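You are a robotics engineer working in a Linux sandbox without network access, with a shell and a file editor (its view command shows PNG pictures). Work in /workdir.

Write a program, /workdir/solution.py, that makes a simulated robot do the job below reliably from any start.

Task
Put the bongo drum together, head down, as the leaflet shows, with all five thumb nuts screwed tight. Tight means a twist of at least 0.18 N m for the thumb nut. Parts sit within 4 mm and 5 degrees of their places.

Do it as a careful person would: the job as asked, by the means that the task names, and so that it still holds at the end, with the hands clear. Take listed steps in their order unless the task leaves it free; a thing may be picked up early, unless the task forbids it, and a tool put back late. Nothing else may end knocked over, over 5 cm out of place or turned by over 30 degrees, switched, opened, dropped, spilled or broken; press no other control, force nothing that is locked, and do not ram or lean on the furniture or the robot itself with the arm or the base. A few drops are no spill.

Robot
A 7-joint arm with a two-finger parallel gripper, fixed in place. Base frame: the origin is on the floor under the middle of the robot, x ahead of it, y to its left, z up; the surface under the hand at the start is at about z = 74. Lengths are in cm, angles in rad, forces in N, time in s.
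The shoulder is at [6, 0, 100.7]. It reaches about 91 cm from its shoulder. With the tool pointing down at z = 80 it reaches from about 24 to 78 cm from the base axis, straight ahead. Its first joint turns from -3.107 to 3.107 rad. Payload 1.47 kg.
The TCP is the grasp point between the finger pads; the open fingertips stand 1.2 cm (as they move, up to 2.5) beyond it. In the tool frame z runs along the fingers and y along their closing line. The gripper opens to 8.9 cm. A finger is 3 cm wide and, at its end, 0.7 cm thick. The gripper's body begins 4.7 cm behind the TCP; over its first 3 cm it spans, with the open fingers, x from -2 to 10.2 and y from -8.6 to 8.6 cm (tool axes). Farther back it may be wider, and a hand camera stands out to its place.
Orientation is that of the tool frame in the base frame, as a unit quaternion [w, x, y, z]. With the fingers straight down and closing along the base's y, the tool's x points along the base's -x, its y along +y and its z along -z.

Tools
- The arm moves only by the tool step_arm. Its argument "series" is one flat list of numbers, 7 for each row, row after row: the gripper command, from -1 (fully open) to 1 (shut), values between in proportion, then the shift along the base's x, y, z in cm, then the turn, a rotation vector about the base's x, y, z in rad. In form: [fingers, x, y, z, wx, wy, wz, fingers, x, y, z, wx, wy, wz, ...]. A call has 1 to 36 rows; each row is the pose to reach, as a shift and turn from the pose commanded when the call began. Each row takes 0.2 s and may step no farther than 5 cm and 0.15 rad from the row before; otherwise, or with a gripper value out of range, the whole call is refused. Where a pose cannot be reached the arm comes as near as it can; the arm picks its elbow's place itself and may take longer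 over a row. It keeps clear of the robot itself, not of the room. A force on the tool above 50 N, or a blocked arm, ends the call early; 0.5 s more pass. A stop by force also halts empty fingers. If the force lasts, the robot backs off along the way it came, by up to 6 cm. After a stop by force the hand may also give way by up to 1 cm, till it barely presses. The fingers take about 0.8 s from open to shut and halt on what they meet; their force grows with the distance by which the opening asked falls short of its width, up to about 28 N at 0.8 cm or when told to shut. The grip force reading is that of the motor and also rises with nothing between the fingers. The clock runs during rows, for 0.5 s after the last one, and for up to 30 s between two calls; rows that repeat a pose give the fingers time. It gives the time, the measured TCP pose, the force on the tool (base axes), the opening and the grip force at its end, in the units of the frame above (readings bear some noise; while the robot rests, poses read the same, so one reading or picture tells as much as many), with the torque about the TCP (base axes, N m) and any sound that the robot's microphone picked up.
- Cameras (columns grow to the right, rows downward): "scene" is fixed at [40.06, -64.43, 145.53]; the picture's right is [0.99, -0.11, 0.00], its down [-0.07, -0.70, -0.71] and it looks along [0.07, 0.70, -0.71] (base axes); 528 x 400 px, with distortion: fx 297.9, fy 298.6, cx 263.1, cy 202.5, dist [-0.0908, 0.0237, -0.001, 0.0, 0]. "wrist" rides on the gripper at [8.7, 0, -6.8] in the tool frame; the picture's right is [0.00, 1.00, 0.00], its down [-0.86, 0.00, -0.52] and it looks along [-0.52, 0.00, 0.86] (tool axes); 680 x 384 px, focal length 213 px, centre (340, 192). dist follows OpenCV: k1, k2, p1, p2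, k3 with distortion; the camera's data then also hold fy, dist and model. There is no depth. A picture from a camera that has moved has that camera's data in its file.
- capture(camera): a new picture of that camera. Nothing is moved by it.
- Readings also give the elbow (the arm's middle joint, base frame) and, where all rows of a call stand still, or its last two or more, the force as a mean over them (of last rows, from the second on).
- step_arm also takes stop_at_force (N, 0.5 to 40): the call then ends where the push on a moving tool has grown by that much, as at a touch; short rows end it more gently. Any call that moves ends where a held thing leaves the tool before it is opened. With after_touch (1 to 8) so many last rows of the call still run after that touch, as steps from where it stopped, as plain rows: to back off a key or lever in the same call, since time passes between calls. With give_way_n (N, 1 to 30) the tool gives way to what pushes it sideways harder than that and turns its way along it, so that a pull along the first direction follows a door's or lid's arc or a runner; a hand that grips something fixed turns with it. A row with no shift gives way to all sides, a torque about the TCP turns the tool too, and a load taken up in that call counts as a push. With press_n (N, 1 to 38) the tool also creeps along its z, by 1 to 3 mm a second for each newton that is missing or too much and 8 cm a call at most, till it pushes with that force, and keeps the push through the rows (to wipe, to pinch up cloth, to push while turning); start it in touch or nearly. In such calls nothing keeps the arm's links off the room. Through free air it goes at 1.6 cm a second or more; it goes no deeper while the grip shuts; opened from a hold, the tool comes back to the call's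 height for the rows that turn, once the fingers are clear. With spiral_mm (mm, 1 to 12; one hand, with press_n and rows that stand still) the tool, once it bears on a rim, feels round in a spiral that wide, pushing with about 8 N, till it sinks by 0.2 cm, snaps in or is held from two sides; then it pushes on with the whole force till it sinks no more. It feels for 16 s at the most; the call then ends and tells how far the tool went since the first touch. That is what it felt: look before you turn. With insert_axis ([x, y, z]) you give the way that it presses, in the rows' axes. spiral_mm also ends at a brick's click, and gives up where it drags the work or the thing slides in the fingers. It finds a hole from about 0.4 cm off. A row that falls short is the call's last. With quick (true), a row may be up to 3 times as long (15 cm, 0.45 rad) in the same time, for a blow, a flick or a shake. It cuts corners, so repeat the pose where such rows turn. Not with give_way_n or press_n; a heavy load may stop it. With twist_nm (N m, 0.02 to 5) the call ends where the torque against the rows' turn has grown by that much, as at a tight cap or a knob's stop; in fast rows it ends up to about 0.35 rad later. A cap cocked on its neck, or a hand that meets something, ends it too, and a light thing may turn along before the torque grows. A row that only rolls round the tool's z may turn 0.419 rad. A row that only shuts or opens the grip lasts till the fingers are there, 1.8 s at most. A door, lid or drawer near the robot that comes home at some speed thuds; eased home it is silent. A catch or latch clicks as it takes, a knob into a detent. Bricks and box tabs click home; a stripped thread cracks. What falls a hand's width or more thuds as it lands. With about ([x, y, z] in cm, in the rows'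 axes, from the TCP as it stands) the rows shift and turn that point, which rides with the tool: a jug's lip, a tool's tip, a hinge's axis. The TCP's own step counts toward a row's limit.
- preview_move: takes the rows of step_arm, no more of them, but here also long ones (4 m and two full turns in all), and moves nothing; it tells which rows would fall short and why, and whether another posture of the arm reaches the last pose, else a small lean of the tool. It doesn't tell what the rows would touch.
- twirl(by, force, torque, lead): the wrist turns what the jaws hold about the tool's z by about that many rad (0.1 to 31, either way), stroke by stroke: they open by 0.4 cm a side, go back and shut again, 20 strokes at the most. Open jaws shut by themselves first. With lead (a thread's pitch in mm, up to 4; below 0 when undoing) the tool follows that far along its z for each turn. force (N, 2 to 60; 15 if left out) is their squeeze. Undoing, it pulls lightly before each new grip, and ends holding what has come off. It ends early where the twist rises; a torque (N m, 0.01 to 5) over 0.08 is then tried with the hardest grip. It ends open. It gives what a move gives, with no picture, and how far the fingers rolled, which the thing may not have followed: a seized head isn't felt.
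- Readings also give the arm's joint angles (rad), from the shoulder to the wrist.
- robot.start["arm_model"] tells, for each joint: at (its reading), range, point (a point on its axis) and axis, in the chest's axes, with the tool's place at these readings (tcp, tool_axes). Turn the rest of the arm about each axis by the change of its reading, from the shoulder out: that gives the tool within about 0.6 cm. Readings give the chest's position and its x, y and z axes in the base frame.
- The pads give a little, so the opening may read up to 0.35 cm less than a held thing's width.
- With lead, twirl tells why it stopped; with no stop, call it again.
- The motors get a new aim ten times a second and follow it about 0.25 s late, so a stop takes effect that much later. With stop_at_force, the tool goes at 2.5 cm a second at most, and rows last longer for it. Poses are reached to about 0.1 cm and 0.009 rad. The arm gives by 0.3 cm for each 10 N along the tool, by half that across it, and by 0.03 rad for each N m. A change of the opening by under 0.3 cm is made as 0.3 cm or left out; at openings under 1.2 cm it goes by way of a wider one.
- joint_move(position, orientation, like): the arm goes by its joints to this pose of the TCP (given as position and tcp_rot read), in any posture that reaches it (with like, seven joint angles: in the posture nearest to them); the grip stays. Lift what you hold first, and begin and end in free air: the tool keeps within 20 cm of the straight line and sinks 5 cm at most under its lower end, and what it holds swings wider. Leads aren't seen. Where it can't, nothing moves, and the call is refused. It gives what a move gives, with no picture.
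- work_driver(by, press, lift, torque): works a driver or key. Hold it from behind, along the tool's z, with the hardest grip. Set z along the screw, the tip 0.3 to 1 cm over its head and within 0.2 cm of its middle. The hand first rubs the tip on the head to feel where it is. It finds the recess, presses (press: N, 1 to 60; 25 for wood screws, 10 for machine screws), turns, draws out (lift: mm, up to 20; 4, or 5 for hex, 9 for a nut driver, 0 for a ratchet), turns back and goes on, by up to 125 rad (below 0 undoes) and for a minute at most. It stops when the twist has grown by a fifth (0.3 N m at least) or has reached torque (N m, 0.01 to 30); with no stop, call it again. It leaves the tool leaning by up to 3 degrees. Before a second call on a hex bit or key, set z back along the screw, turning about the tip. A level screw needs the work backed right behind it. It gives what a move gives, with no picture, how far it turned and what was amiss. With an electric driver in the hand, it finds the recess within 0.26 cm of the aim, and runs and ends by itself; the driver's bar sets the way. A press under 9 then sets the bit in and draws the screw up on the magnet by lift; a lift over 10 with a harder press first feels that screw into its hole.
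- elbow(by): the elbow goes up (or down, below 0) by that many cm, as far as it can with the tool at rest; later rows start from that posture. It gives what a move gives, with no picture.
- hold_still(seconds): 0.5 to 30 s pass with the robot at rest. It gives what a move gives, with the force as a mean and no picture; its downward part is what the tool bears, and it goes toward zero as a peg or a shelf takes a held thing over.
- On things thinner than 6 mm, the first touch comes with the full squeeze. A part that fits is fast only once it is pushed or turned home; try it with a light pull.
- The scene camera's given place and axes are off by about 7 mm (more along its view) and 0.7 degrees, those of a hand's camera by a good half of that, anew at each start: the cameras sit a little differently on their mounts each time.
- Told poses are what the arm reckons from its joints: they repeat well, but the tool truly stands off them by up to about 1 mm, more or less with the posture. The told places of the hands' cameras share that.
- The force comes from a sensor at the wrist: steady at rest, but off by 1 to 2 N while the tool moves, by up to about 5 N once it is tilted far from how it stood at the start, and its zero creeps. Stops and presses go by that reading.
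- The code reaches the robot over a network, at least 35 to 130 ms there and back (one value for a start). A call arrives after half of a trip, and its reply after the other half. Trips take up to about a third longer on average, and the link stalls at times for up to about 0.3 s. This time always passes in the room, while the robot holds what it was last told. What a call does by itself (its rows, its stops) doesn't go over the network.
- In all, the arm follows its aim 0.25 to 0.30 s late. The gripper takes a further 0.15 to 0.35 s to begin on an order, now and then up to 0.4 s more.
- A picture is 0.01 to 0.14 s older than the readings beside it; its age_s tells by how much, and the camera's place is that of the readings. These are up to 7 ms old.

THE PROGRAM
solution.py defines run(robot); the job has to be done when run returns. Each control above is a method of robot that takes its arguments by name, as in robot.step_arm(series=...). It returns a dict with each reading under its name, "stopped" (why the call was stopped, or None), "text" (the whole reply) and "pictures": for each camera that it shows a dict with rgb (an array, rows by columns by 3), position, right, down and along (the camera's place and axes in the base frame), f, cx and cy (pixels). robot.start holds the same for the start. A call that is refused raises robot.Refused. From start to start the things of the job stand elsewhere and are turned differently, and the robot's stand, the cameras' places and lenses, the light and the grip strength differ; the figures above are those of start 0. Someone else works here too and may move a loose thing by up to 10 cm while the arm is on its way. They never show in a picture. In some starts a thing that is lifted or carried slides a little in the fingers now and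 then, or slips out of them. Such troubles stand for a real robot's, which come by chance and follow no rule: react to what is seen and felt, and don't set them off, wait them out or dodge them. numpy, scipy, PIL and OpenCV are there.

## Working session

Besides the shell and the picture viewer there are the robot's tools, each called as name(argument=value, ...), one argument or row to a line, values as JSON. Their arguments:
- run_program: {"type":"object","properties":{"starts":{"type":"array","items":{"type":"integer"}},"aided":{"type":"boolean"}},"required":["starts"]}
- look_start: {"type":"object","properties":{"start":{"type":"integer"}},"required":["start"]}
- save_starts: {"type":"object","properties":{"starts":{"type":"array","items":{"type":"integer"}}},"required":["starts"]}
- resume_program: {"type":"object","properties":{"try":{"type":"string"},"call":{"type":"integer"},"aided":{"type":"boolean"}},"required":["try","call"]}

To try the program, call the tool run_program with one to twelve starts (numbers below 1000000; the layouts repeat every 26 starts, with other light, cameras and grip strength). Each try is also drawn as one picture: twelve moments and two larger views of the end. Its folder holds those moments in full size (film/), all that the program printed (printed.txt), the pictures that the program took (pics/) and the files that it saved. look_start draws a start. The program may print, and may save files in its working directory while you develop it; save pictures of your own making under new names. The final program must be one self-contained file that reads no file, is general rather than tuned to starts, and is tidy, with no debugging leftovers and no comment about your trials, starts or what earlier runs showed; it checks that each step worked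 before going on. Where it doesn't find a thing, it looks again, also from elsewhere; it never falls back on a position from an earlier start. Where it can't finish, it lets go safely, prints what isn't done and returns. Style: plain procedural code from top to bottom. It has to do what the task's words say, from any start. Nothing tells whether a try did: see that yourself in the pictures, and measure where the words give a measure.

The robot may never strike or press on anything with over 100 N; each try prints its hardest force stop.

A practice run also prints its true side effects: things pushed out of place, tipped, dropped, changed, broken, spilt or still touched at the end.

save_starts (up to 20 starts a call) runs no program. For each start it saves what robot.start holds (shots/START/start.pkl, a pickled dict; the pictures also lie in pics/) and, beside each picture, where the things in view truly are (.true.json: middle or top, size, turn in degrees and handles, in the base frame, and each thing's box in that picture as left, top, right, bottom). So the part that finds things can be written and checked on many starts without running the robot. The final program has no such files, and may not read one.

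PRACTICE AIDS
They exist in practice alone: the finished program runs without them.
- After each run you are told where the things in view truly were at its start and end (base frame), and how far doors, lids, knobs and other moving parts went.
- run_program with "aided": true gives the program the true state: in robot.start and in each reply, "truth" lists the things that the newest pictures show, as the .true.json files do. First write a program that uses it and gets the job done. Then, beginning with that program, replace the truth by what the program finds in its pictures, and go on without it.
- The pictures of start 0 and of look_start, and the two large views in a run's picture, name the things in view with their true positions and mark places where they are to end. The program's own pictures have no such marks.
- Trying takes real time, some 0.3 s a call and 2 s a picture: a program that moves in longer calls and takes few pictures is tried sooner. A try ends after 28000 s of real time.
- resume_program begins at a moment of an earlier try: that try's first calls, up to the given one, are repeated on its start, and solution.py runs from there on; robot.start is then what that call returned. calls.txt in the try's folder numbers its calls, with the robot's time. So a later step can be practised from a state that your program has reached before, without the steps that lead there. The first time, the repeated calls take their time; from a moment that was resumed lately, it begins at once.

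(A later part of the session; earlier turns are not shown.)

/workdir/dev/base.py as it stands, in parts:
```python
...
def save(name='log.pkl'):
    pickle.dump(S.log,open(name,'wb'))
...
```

View /tmp/ends.png

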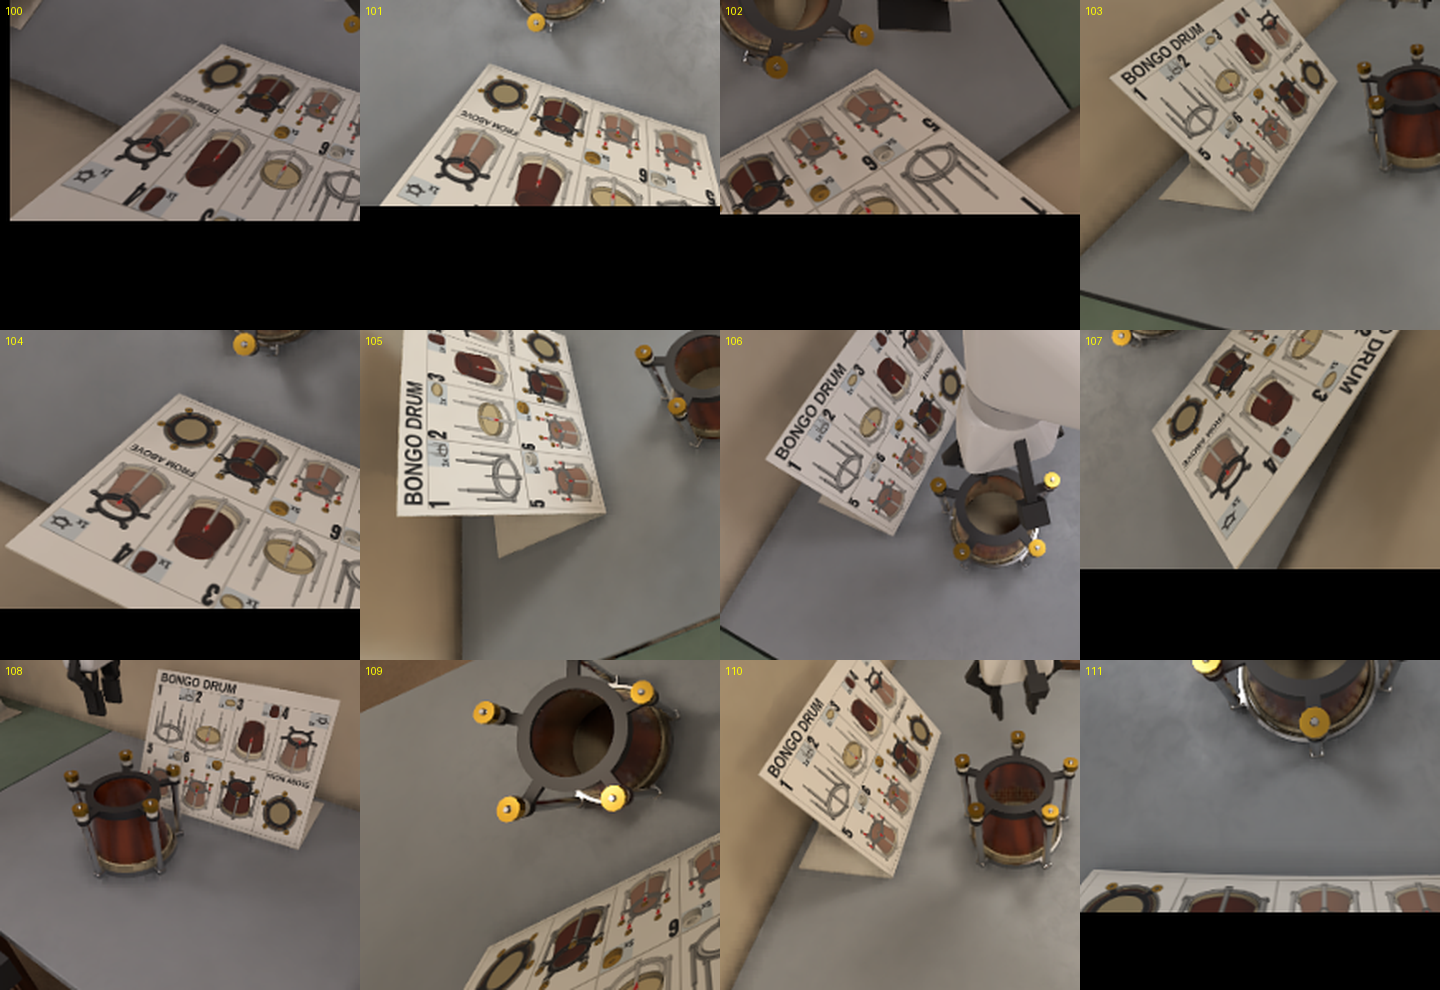

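```bash
cd /workdir; sed -n 1,96p solution.py; echo ......; grep -n "#" solution.py | sed -n '1,200p' | awk -F: '$1>96' | cut -c1-170; echo; grep -nE "open\(|pickle|truth|imwrite|\.save|np\.load|print\(" solution.py
```

```text
"""Puts the bongo drum together, head down: head, shell, bottom ring, spacers, thumb nuts.

Lengths are in cm, angles in rad. A pose is a 4 x 4 matrix in the base frame. A part's own
frame has its origin in the middle of its underside, with z up and x towards a lug or an eye.
"""
from contextlib import suppress
from itertools import product
from types import SimpleNamespace

import cv2
import numpy as np
from scipy.optimize import least_squares
from scipy.spatial import ConvexHull
from scipy.spatial.transform import Rotation

# The robot
SHOULDER = np.array([6.0, 0.0, 100.7])
MAST = np.array([-9.0, 15.0])    # the upright post on the robot's stand
ELBOW_ROLL = 0.45                # what the last joint makes up for when the elbow is out
FULL_OPENING = 8.9
JOINT_RANGE = np.transpose([(-2.95, 2.95), (-1.9, 1.9), (-2.9, 2.9), (0.62, 3.1), (-1.9, 1.9), (-0.3, 2.0),
                            (-2.7, 2.7)])   # as far as they are used
FINGER = ((0.8, 0.5, 0), (1.35, 3.5, 0.5), (2.4, 4.8, 3.5), (3.7, 9.0, 4.8))   # thickness, back, front
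HAND_BODY = (((-2.0, 2.8), (-5, 5), (-9, -4.7)), ((-3.6, 3.6), (-5, 5), (-15, -9)),
             ((-5.3, -3.6), (-1.5, 1.5), (-11.6, -8.3)))
CAMERA_BODY = (((7.4, 10.3), (-1.2, 1.2), (-9.7, -6.7)),
               ((3.6, 5.8), (-0.5, 0.5), (-12.5, -10)), ((5.8, 7.4), (-0.5, 0.5), (-11, -8.8)))
HAND_CORNERS = ((10.3, 0, -6.7), (-5.3, 0, -8.3))
WRIST_BODY = (((-5, 5), (-5, 5), (-27, -15)), ((-9, 9), (-9, 9), (-35, -26)))

# The parts
LUG_CIRCLE = 10.4
PITCH_ANGLE = 2 * np.pi / 5
CIRCLES = {"hoop": (0.9, (7.18, 8.7, 9.4)), "head": (1.9, (8.5,)), "shell": (12.5, (5.45, 6.27)),
           "ring": (1.8, (5.45, 7.2)), "spacer": (0.9, (0.5, 1.0)), "nut": (1.5, (0.42, 1.38)),
           "standing spacer": (1.8, (1.0,)), "standing nut": (1.4, (1.4,))}
TONES = {"standing spacer": (0, 1, 0), "standing nut": (0, 1, -1)}   # bright, and yellow
SMALL = ("spacer", "nut")
COUNT = {"hoop": 1, "head": 1, "shell": 1, "ring": 1, "spacer": 5, "nut": 5}
STUD_TIP = 16.8
THREAD_TOP = 15.7                # where a nut comes to rest before it is turned
THREAD_LEAD = 1.25               # mm
TIGHT = 0.26                     # N m
SEAT = {"head": 0.6, "shell": 0.9, "ring": 12.2, "spacer": 14.0, "nut": 14.9}   # over the bench
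# Where a part is taken: radius, height of the fingertips, thickness, slope of the wall, opening before
GRIPS = {"hoop": (LUG_CIRCLE, 11.2, 1.4, 0, 3.6), "head": (8.17, 0.7, 0.7, 0, 3.0),
         "shell": (6.1, 9.7, 0.85, 0.1, 3.4), "ring": (6.35, 0.2, 1.7, 0, 4.0),
         "spacer": (0, 0.1, 2.0, 0, 3.8), "nut": (0, 0.25, 2.7, 0, 4.4), "upturned nut": (0, 0.15, 2.7, 0, 4.4),
         "standing spacer": (0, 0.35, 2.0, 0, 3.8), "standing nut": (0, 0.6, 2.7, 0, 4.4)}
ANY_LEAN = (0, 0.1, -0.1, 0.2, -0.2, 0.3, -0.3, 0.4, -0.4, 0.5, 0.6, 0.7, 0.8)
STEEP_LEANS = (-0.5, -0.6, 0.9, 1.0)
LEAN_RANGE = np.array([-0.62, 1.0])   # how far the hand can lean with its fingertips on the bench
LEANS = {"hoop": (0,), "head": (0.14,), "upturned nut": (*LEAN_RANGE[::-1], *ANY_LEAN)}
CROSSWISE = (0, 2, 4, 1, 3)
# Where a part's colour is taken (radius, height, radius on the bench), and the limits of its log ratios
TINTS = {"hoop": ((5.5, 0, 12.5), (-0.3, 0.25), (-0.12, 0.12), (-0.1, 0.1)),
         "head": ((5.0, 0.2, 11), (0.0, 0.7), (-0.08, 0.25), (0.09, 0.45)),
         "shell": ((5.85, 12.5, 10.5), (-1.5, 0.4), (0.2, 1.2), (0.0, 0.7)),
         "ring": ((6.3, 1.8, 9.5), (-1.6, -0.12), (-0.1, 0.18), (-0.1, 0.13)),
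         "spacer": ((0.75, 0.9, 1.9), (0.15, 1.2), (-0.14, 0.14), (-0.06, 0.16)),
         "nut": ((0.9, 1.5, 2.5), (-1.0, 1.2), (-0.15, 0.6), (0.25, 2.0)),
         "standing spacer": ((0.25, 1.8, 2.4), (0.1, 1.2), (-0.14, 0.14), (-0.06, 0.16)),
         "standing nut": ((0.5, 1.4, 3.0), (-1.3, 1.2), (-0.15, 0.7), (0.25, 2.0))}
LEAST_VOTE = {"hoop": 0.33, "head": 0.45, "shell": 0.4, "ring": 0.33, "spacer": 0.7, "nut": 0.55,
              "standing spacer": 0.15, "standing nut": 0.35}
SURE = {"hoop": 0.4, "head": 0.55, "shell": 0.5, "ring": 0.35, "spacer": 0.55, "nut": 0.5,
        "upturned nut": 0.5, "standing spacer": 0.45, "standing nut": 0.52}
# Plays for fit(), along and about x, y and z: of a part on the bench, on its seat, and in the fingers
LYING = (2, 2, 0, 0, 0, 0.2)
NEARBY = (0.5, 0.5, 0, 0, 0, 0.04)
STANDING = (0.3, 0.3, 0, 0, 0, 0.12)
SEAT_PLAY = {"spacer": (0.08, 0.08, 0.05, 0, 0, 0), "nut": (0.08, 0.08, 0.3, 0, 0, 0),
             "big": (0.3, 0.3, 0.3, 0.03, 0.03, 0.02)}
HELD_PLAY = {"across": (0.3, 0.01, 0.03, 0.003, 0.03, 0.003), "along": (0.03, 0.01, 0.4, 0.003, 0.03, 0.003),
             "big": (0.3, 0.1, 0.4, 0.05, 0.05, 0.05)}

# The camera
EDGE_NOISE = 4.0                 # grey levels per pixel
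SIGHT = 55.0                     # how far off a part can be made out

# The room
BENCH = 74.0
CRUISE = 106.0                   # the TCP's height for looking over the bench
OVER = 96.0                      # the TCP's height for moves across the drum
CARRY = BENCH + STUD_TIP + 2.5   # the same for a held part's underside
STUD_REACH = 67.8                # how far from the shoulder the upright hand can work on a stud

job = SimpleNamespace()


class Trouble(Exception):
    """A step has not worked."""


# ---------------------------------------------------------------- poses

......
164:# ---------------------------------------------------------------- the arm
359:# ---------------------------------------------------------------- shapes
424:# The edges that a part still shows on the finished drum
429:# What the hand must keep off, as upright tubes: x, y, inner radius, outer radius, top
458:        blocks.append(((-1.2, 1.2), (side * 5, side * (5.9 + 0.3 * opening)), (-8.5, -4.3)))   # the knuckle
469:# ---------------------------------------------------------------- seeing
724:# ---------------------------------------------------------------- planning
802:    # A leaning finger takes a small part with its lower corner; in a tight place, with any part of its end.
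812:        return [(-np.pi / 2, 1), (np.pi / 2, 1)], [(0, 1), (np.pi, 1)]   # by its rim, or by its faces
856:# ---------------------------------------------------------------- finding things
1100:# ---------------------------------------------------------------- handling
1143:        # So large a shift in the picture means that it has slid towards the fingertips.
1189:    # An early touch at two places in a row means that the part hangs lower than reckoned.
1311:# ---------------------------------------------------------------- the steps
1320:    # The finger inside the ring may land on the shell's rim; the ring then slides the rest of the way.

735:def footprint(shape, where):
824:    lift, load = CARRY - part.pose[2, 3], footprint(part.shape, part.pose)
919:    taken = np.vstack([footprint(part.kind, part.pose) for part in parts])
1174:        gap, spot = clearance(footprint(part.kind, where), everything()), where[:3, 3]
1179:    plans = (plan_putting(where, everything(), 4.0, footprint(part.kind, where), room=0.7) for where in places)
1240:               + 3 / (clearance(footprint("hoop", shifted(job.hoop.pose, *pull)), job.loose) + 0.3))
1419:            print("Trouble:", trouble)
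1423:        print("Not done:", ", ".join(step[0] for step in steps_left()))
1425:        print("The drum is together, and its nuts are tight.")
```

```bash
cd /workdir; python - <<'E'
from PIL import Image, ImageDraw
import glob,os
for name,ss in (('a',range(100,106)),('b',(106,107,108,110,111))):
    W=Image.new('RGB',(3*460,len(ss)*260))
    for r,s in enumerate(ss):
        fs=sorted(glob.glob(f'runs/027_start{s}/pics/*_wrist.png'),key=lambda f:int(os.path.basename(f).split('_')[0]))[-3:]
        for c,f in enumerate(fs):
            im=Image.open(f).convert('RGB').resize((460,260),Image.LANCZOS)
            ImageDraw.Draw(im).text((5,5),str(s),fill=(255,255,0))
            W.paste(im,(c*460,r*260))
    W.save(f'/tmp/ends_{name}.png')
E
```

```text
(no output)
```

View /tmp/ends_a.png

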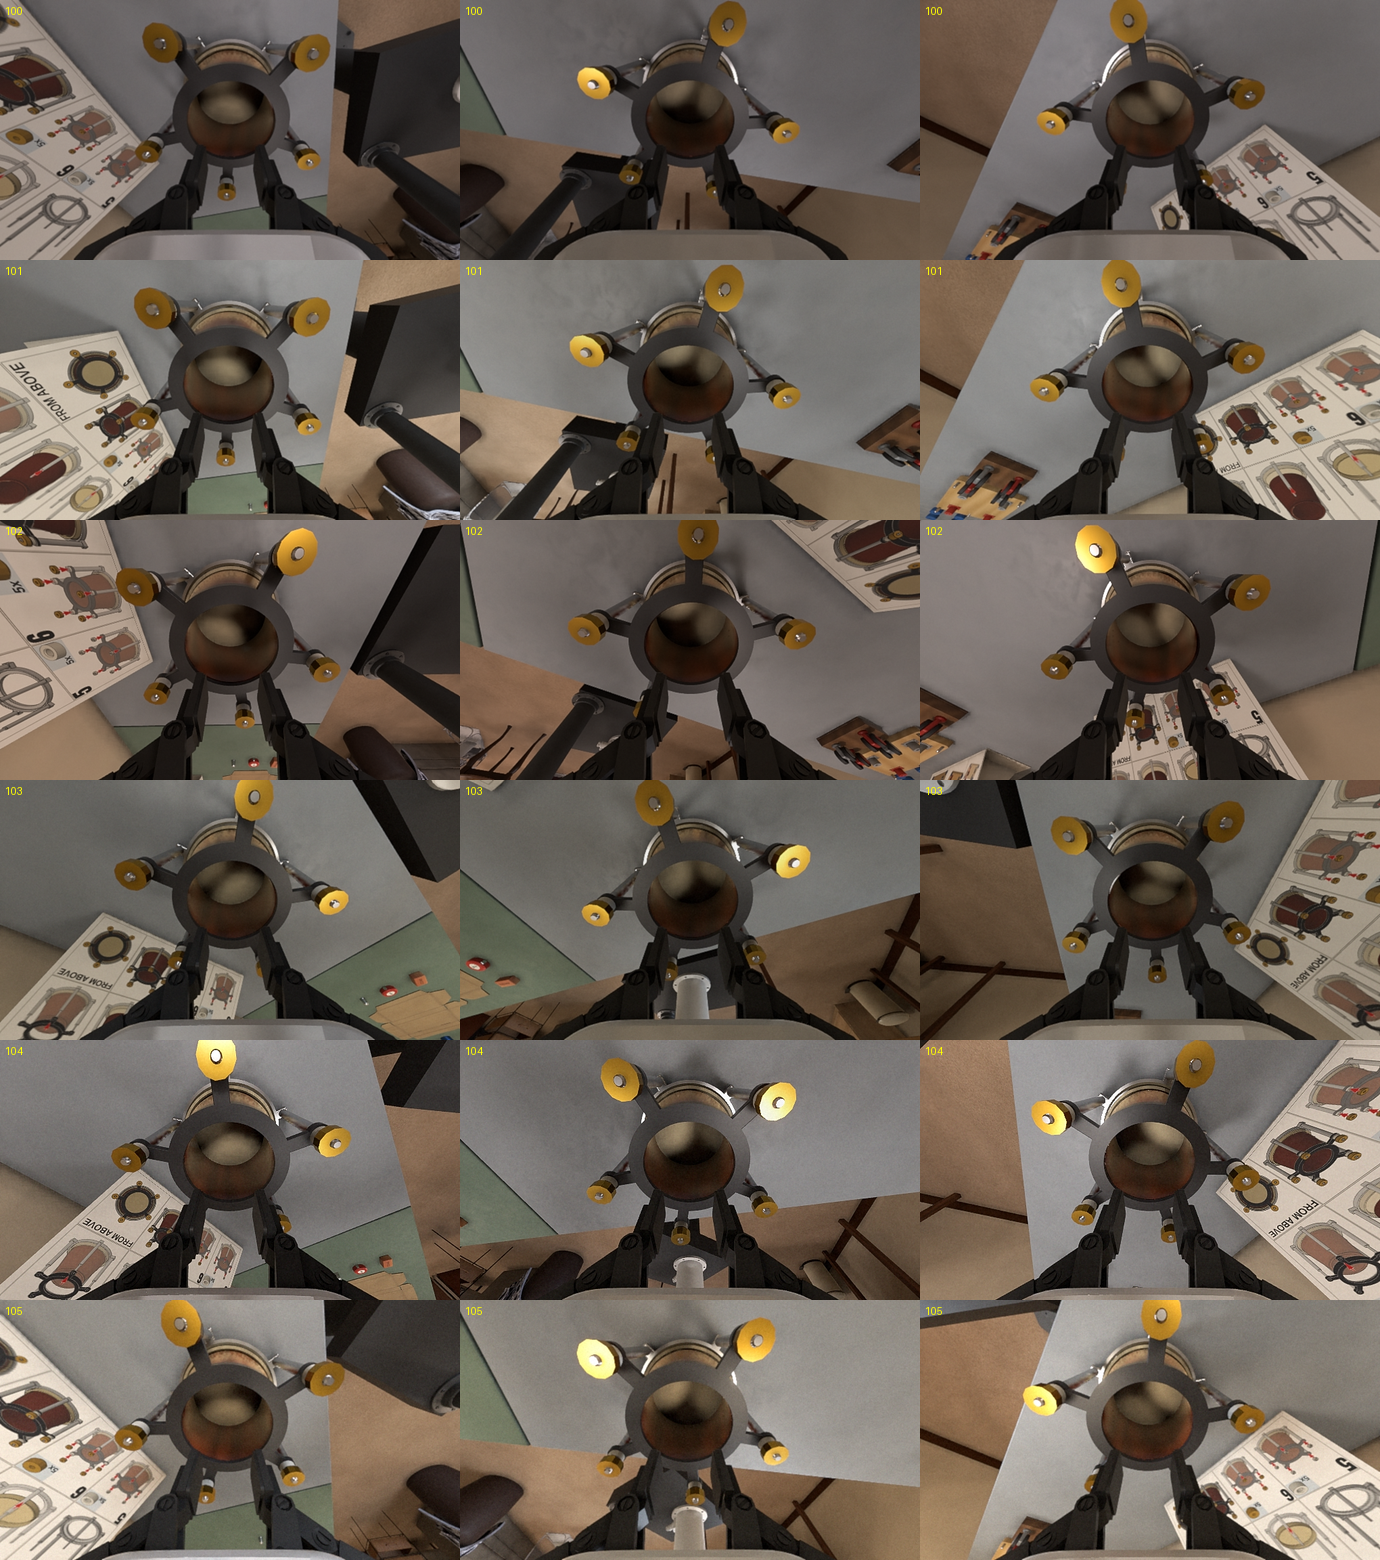

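View /tmp/ends_b.png

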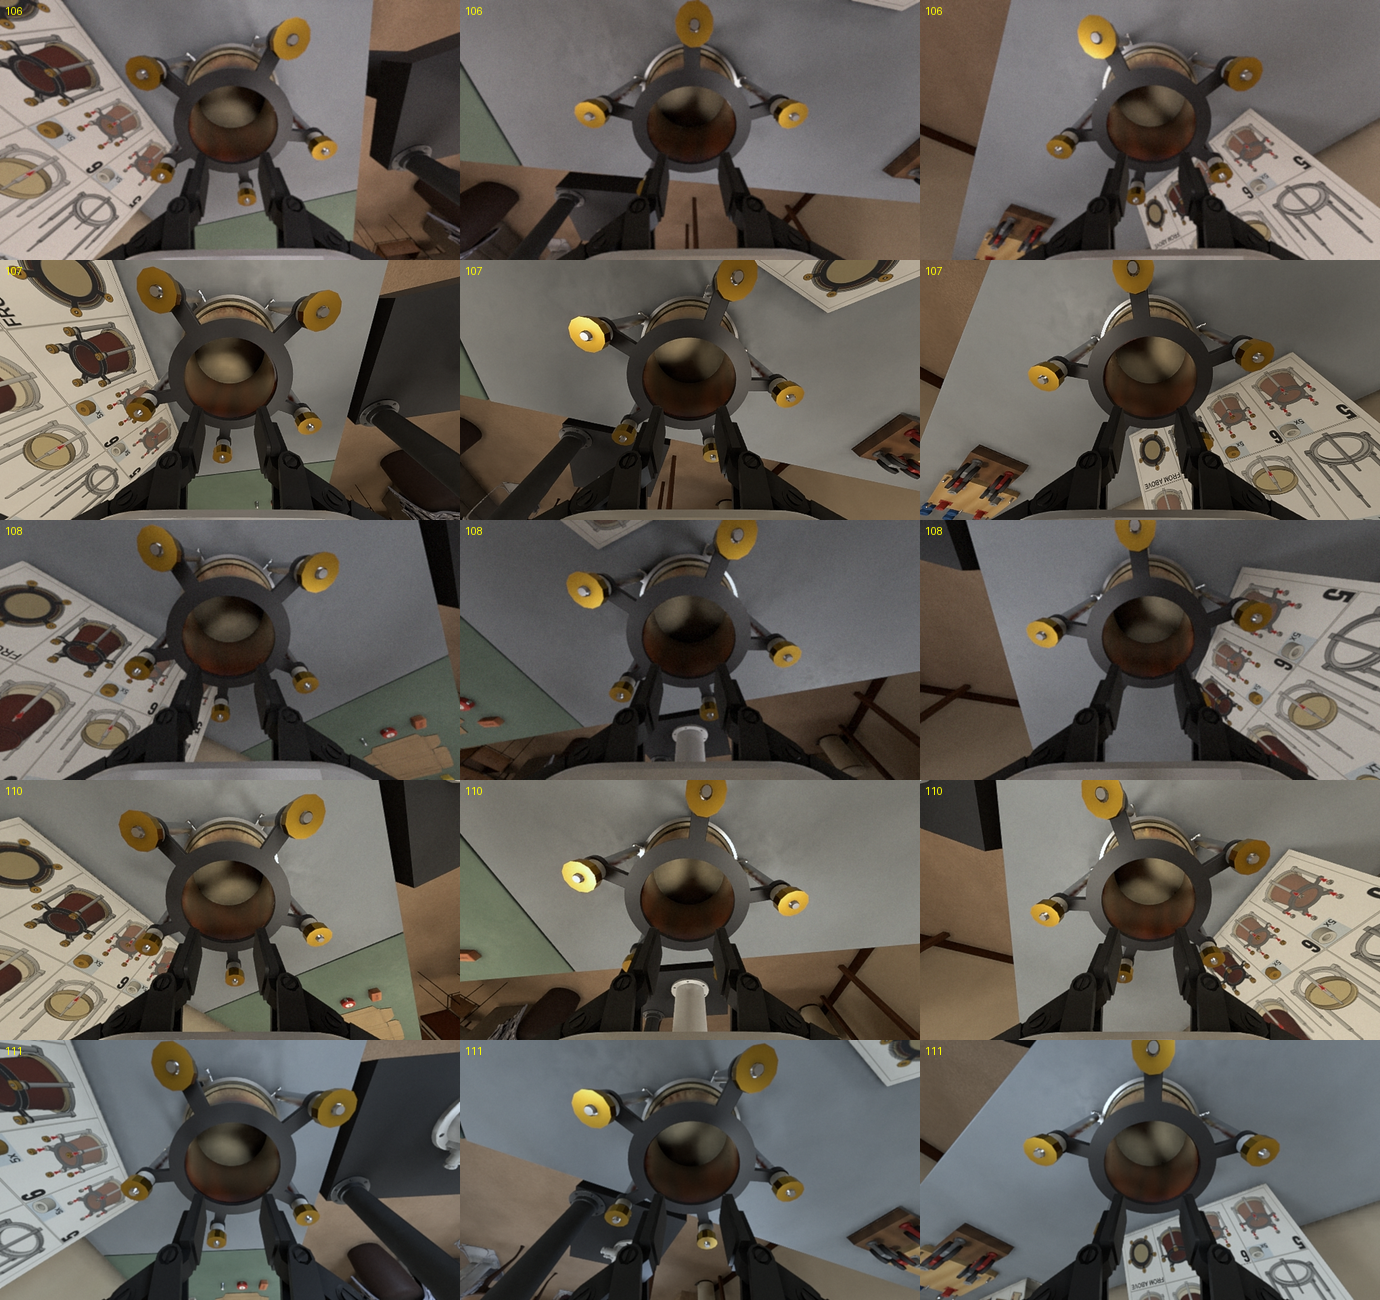

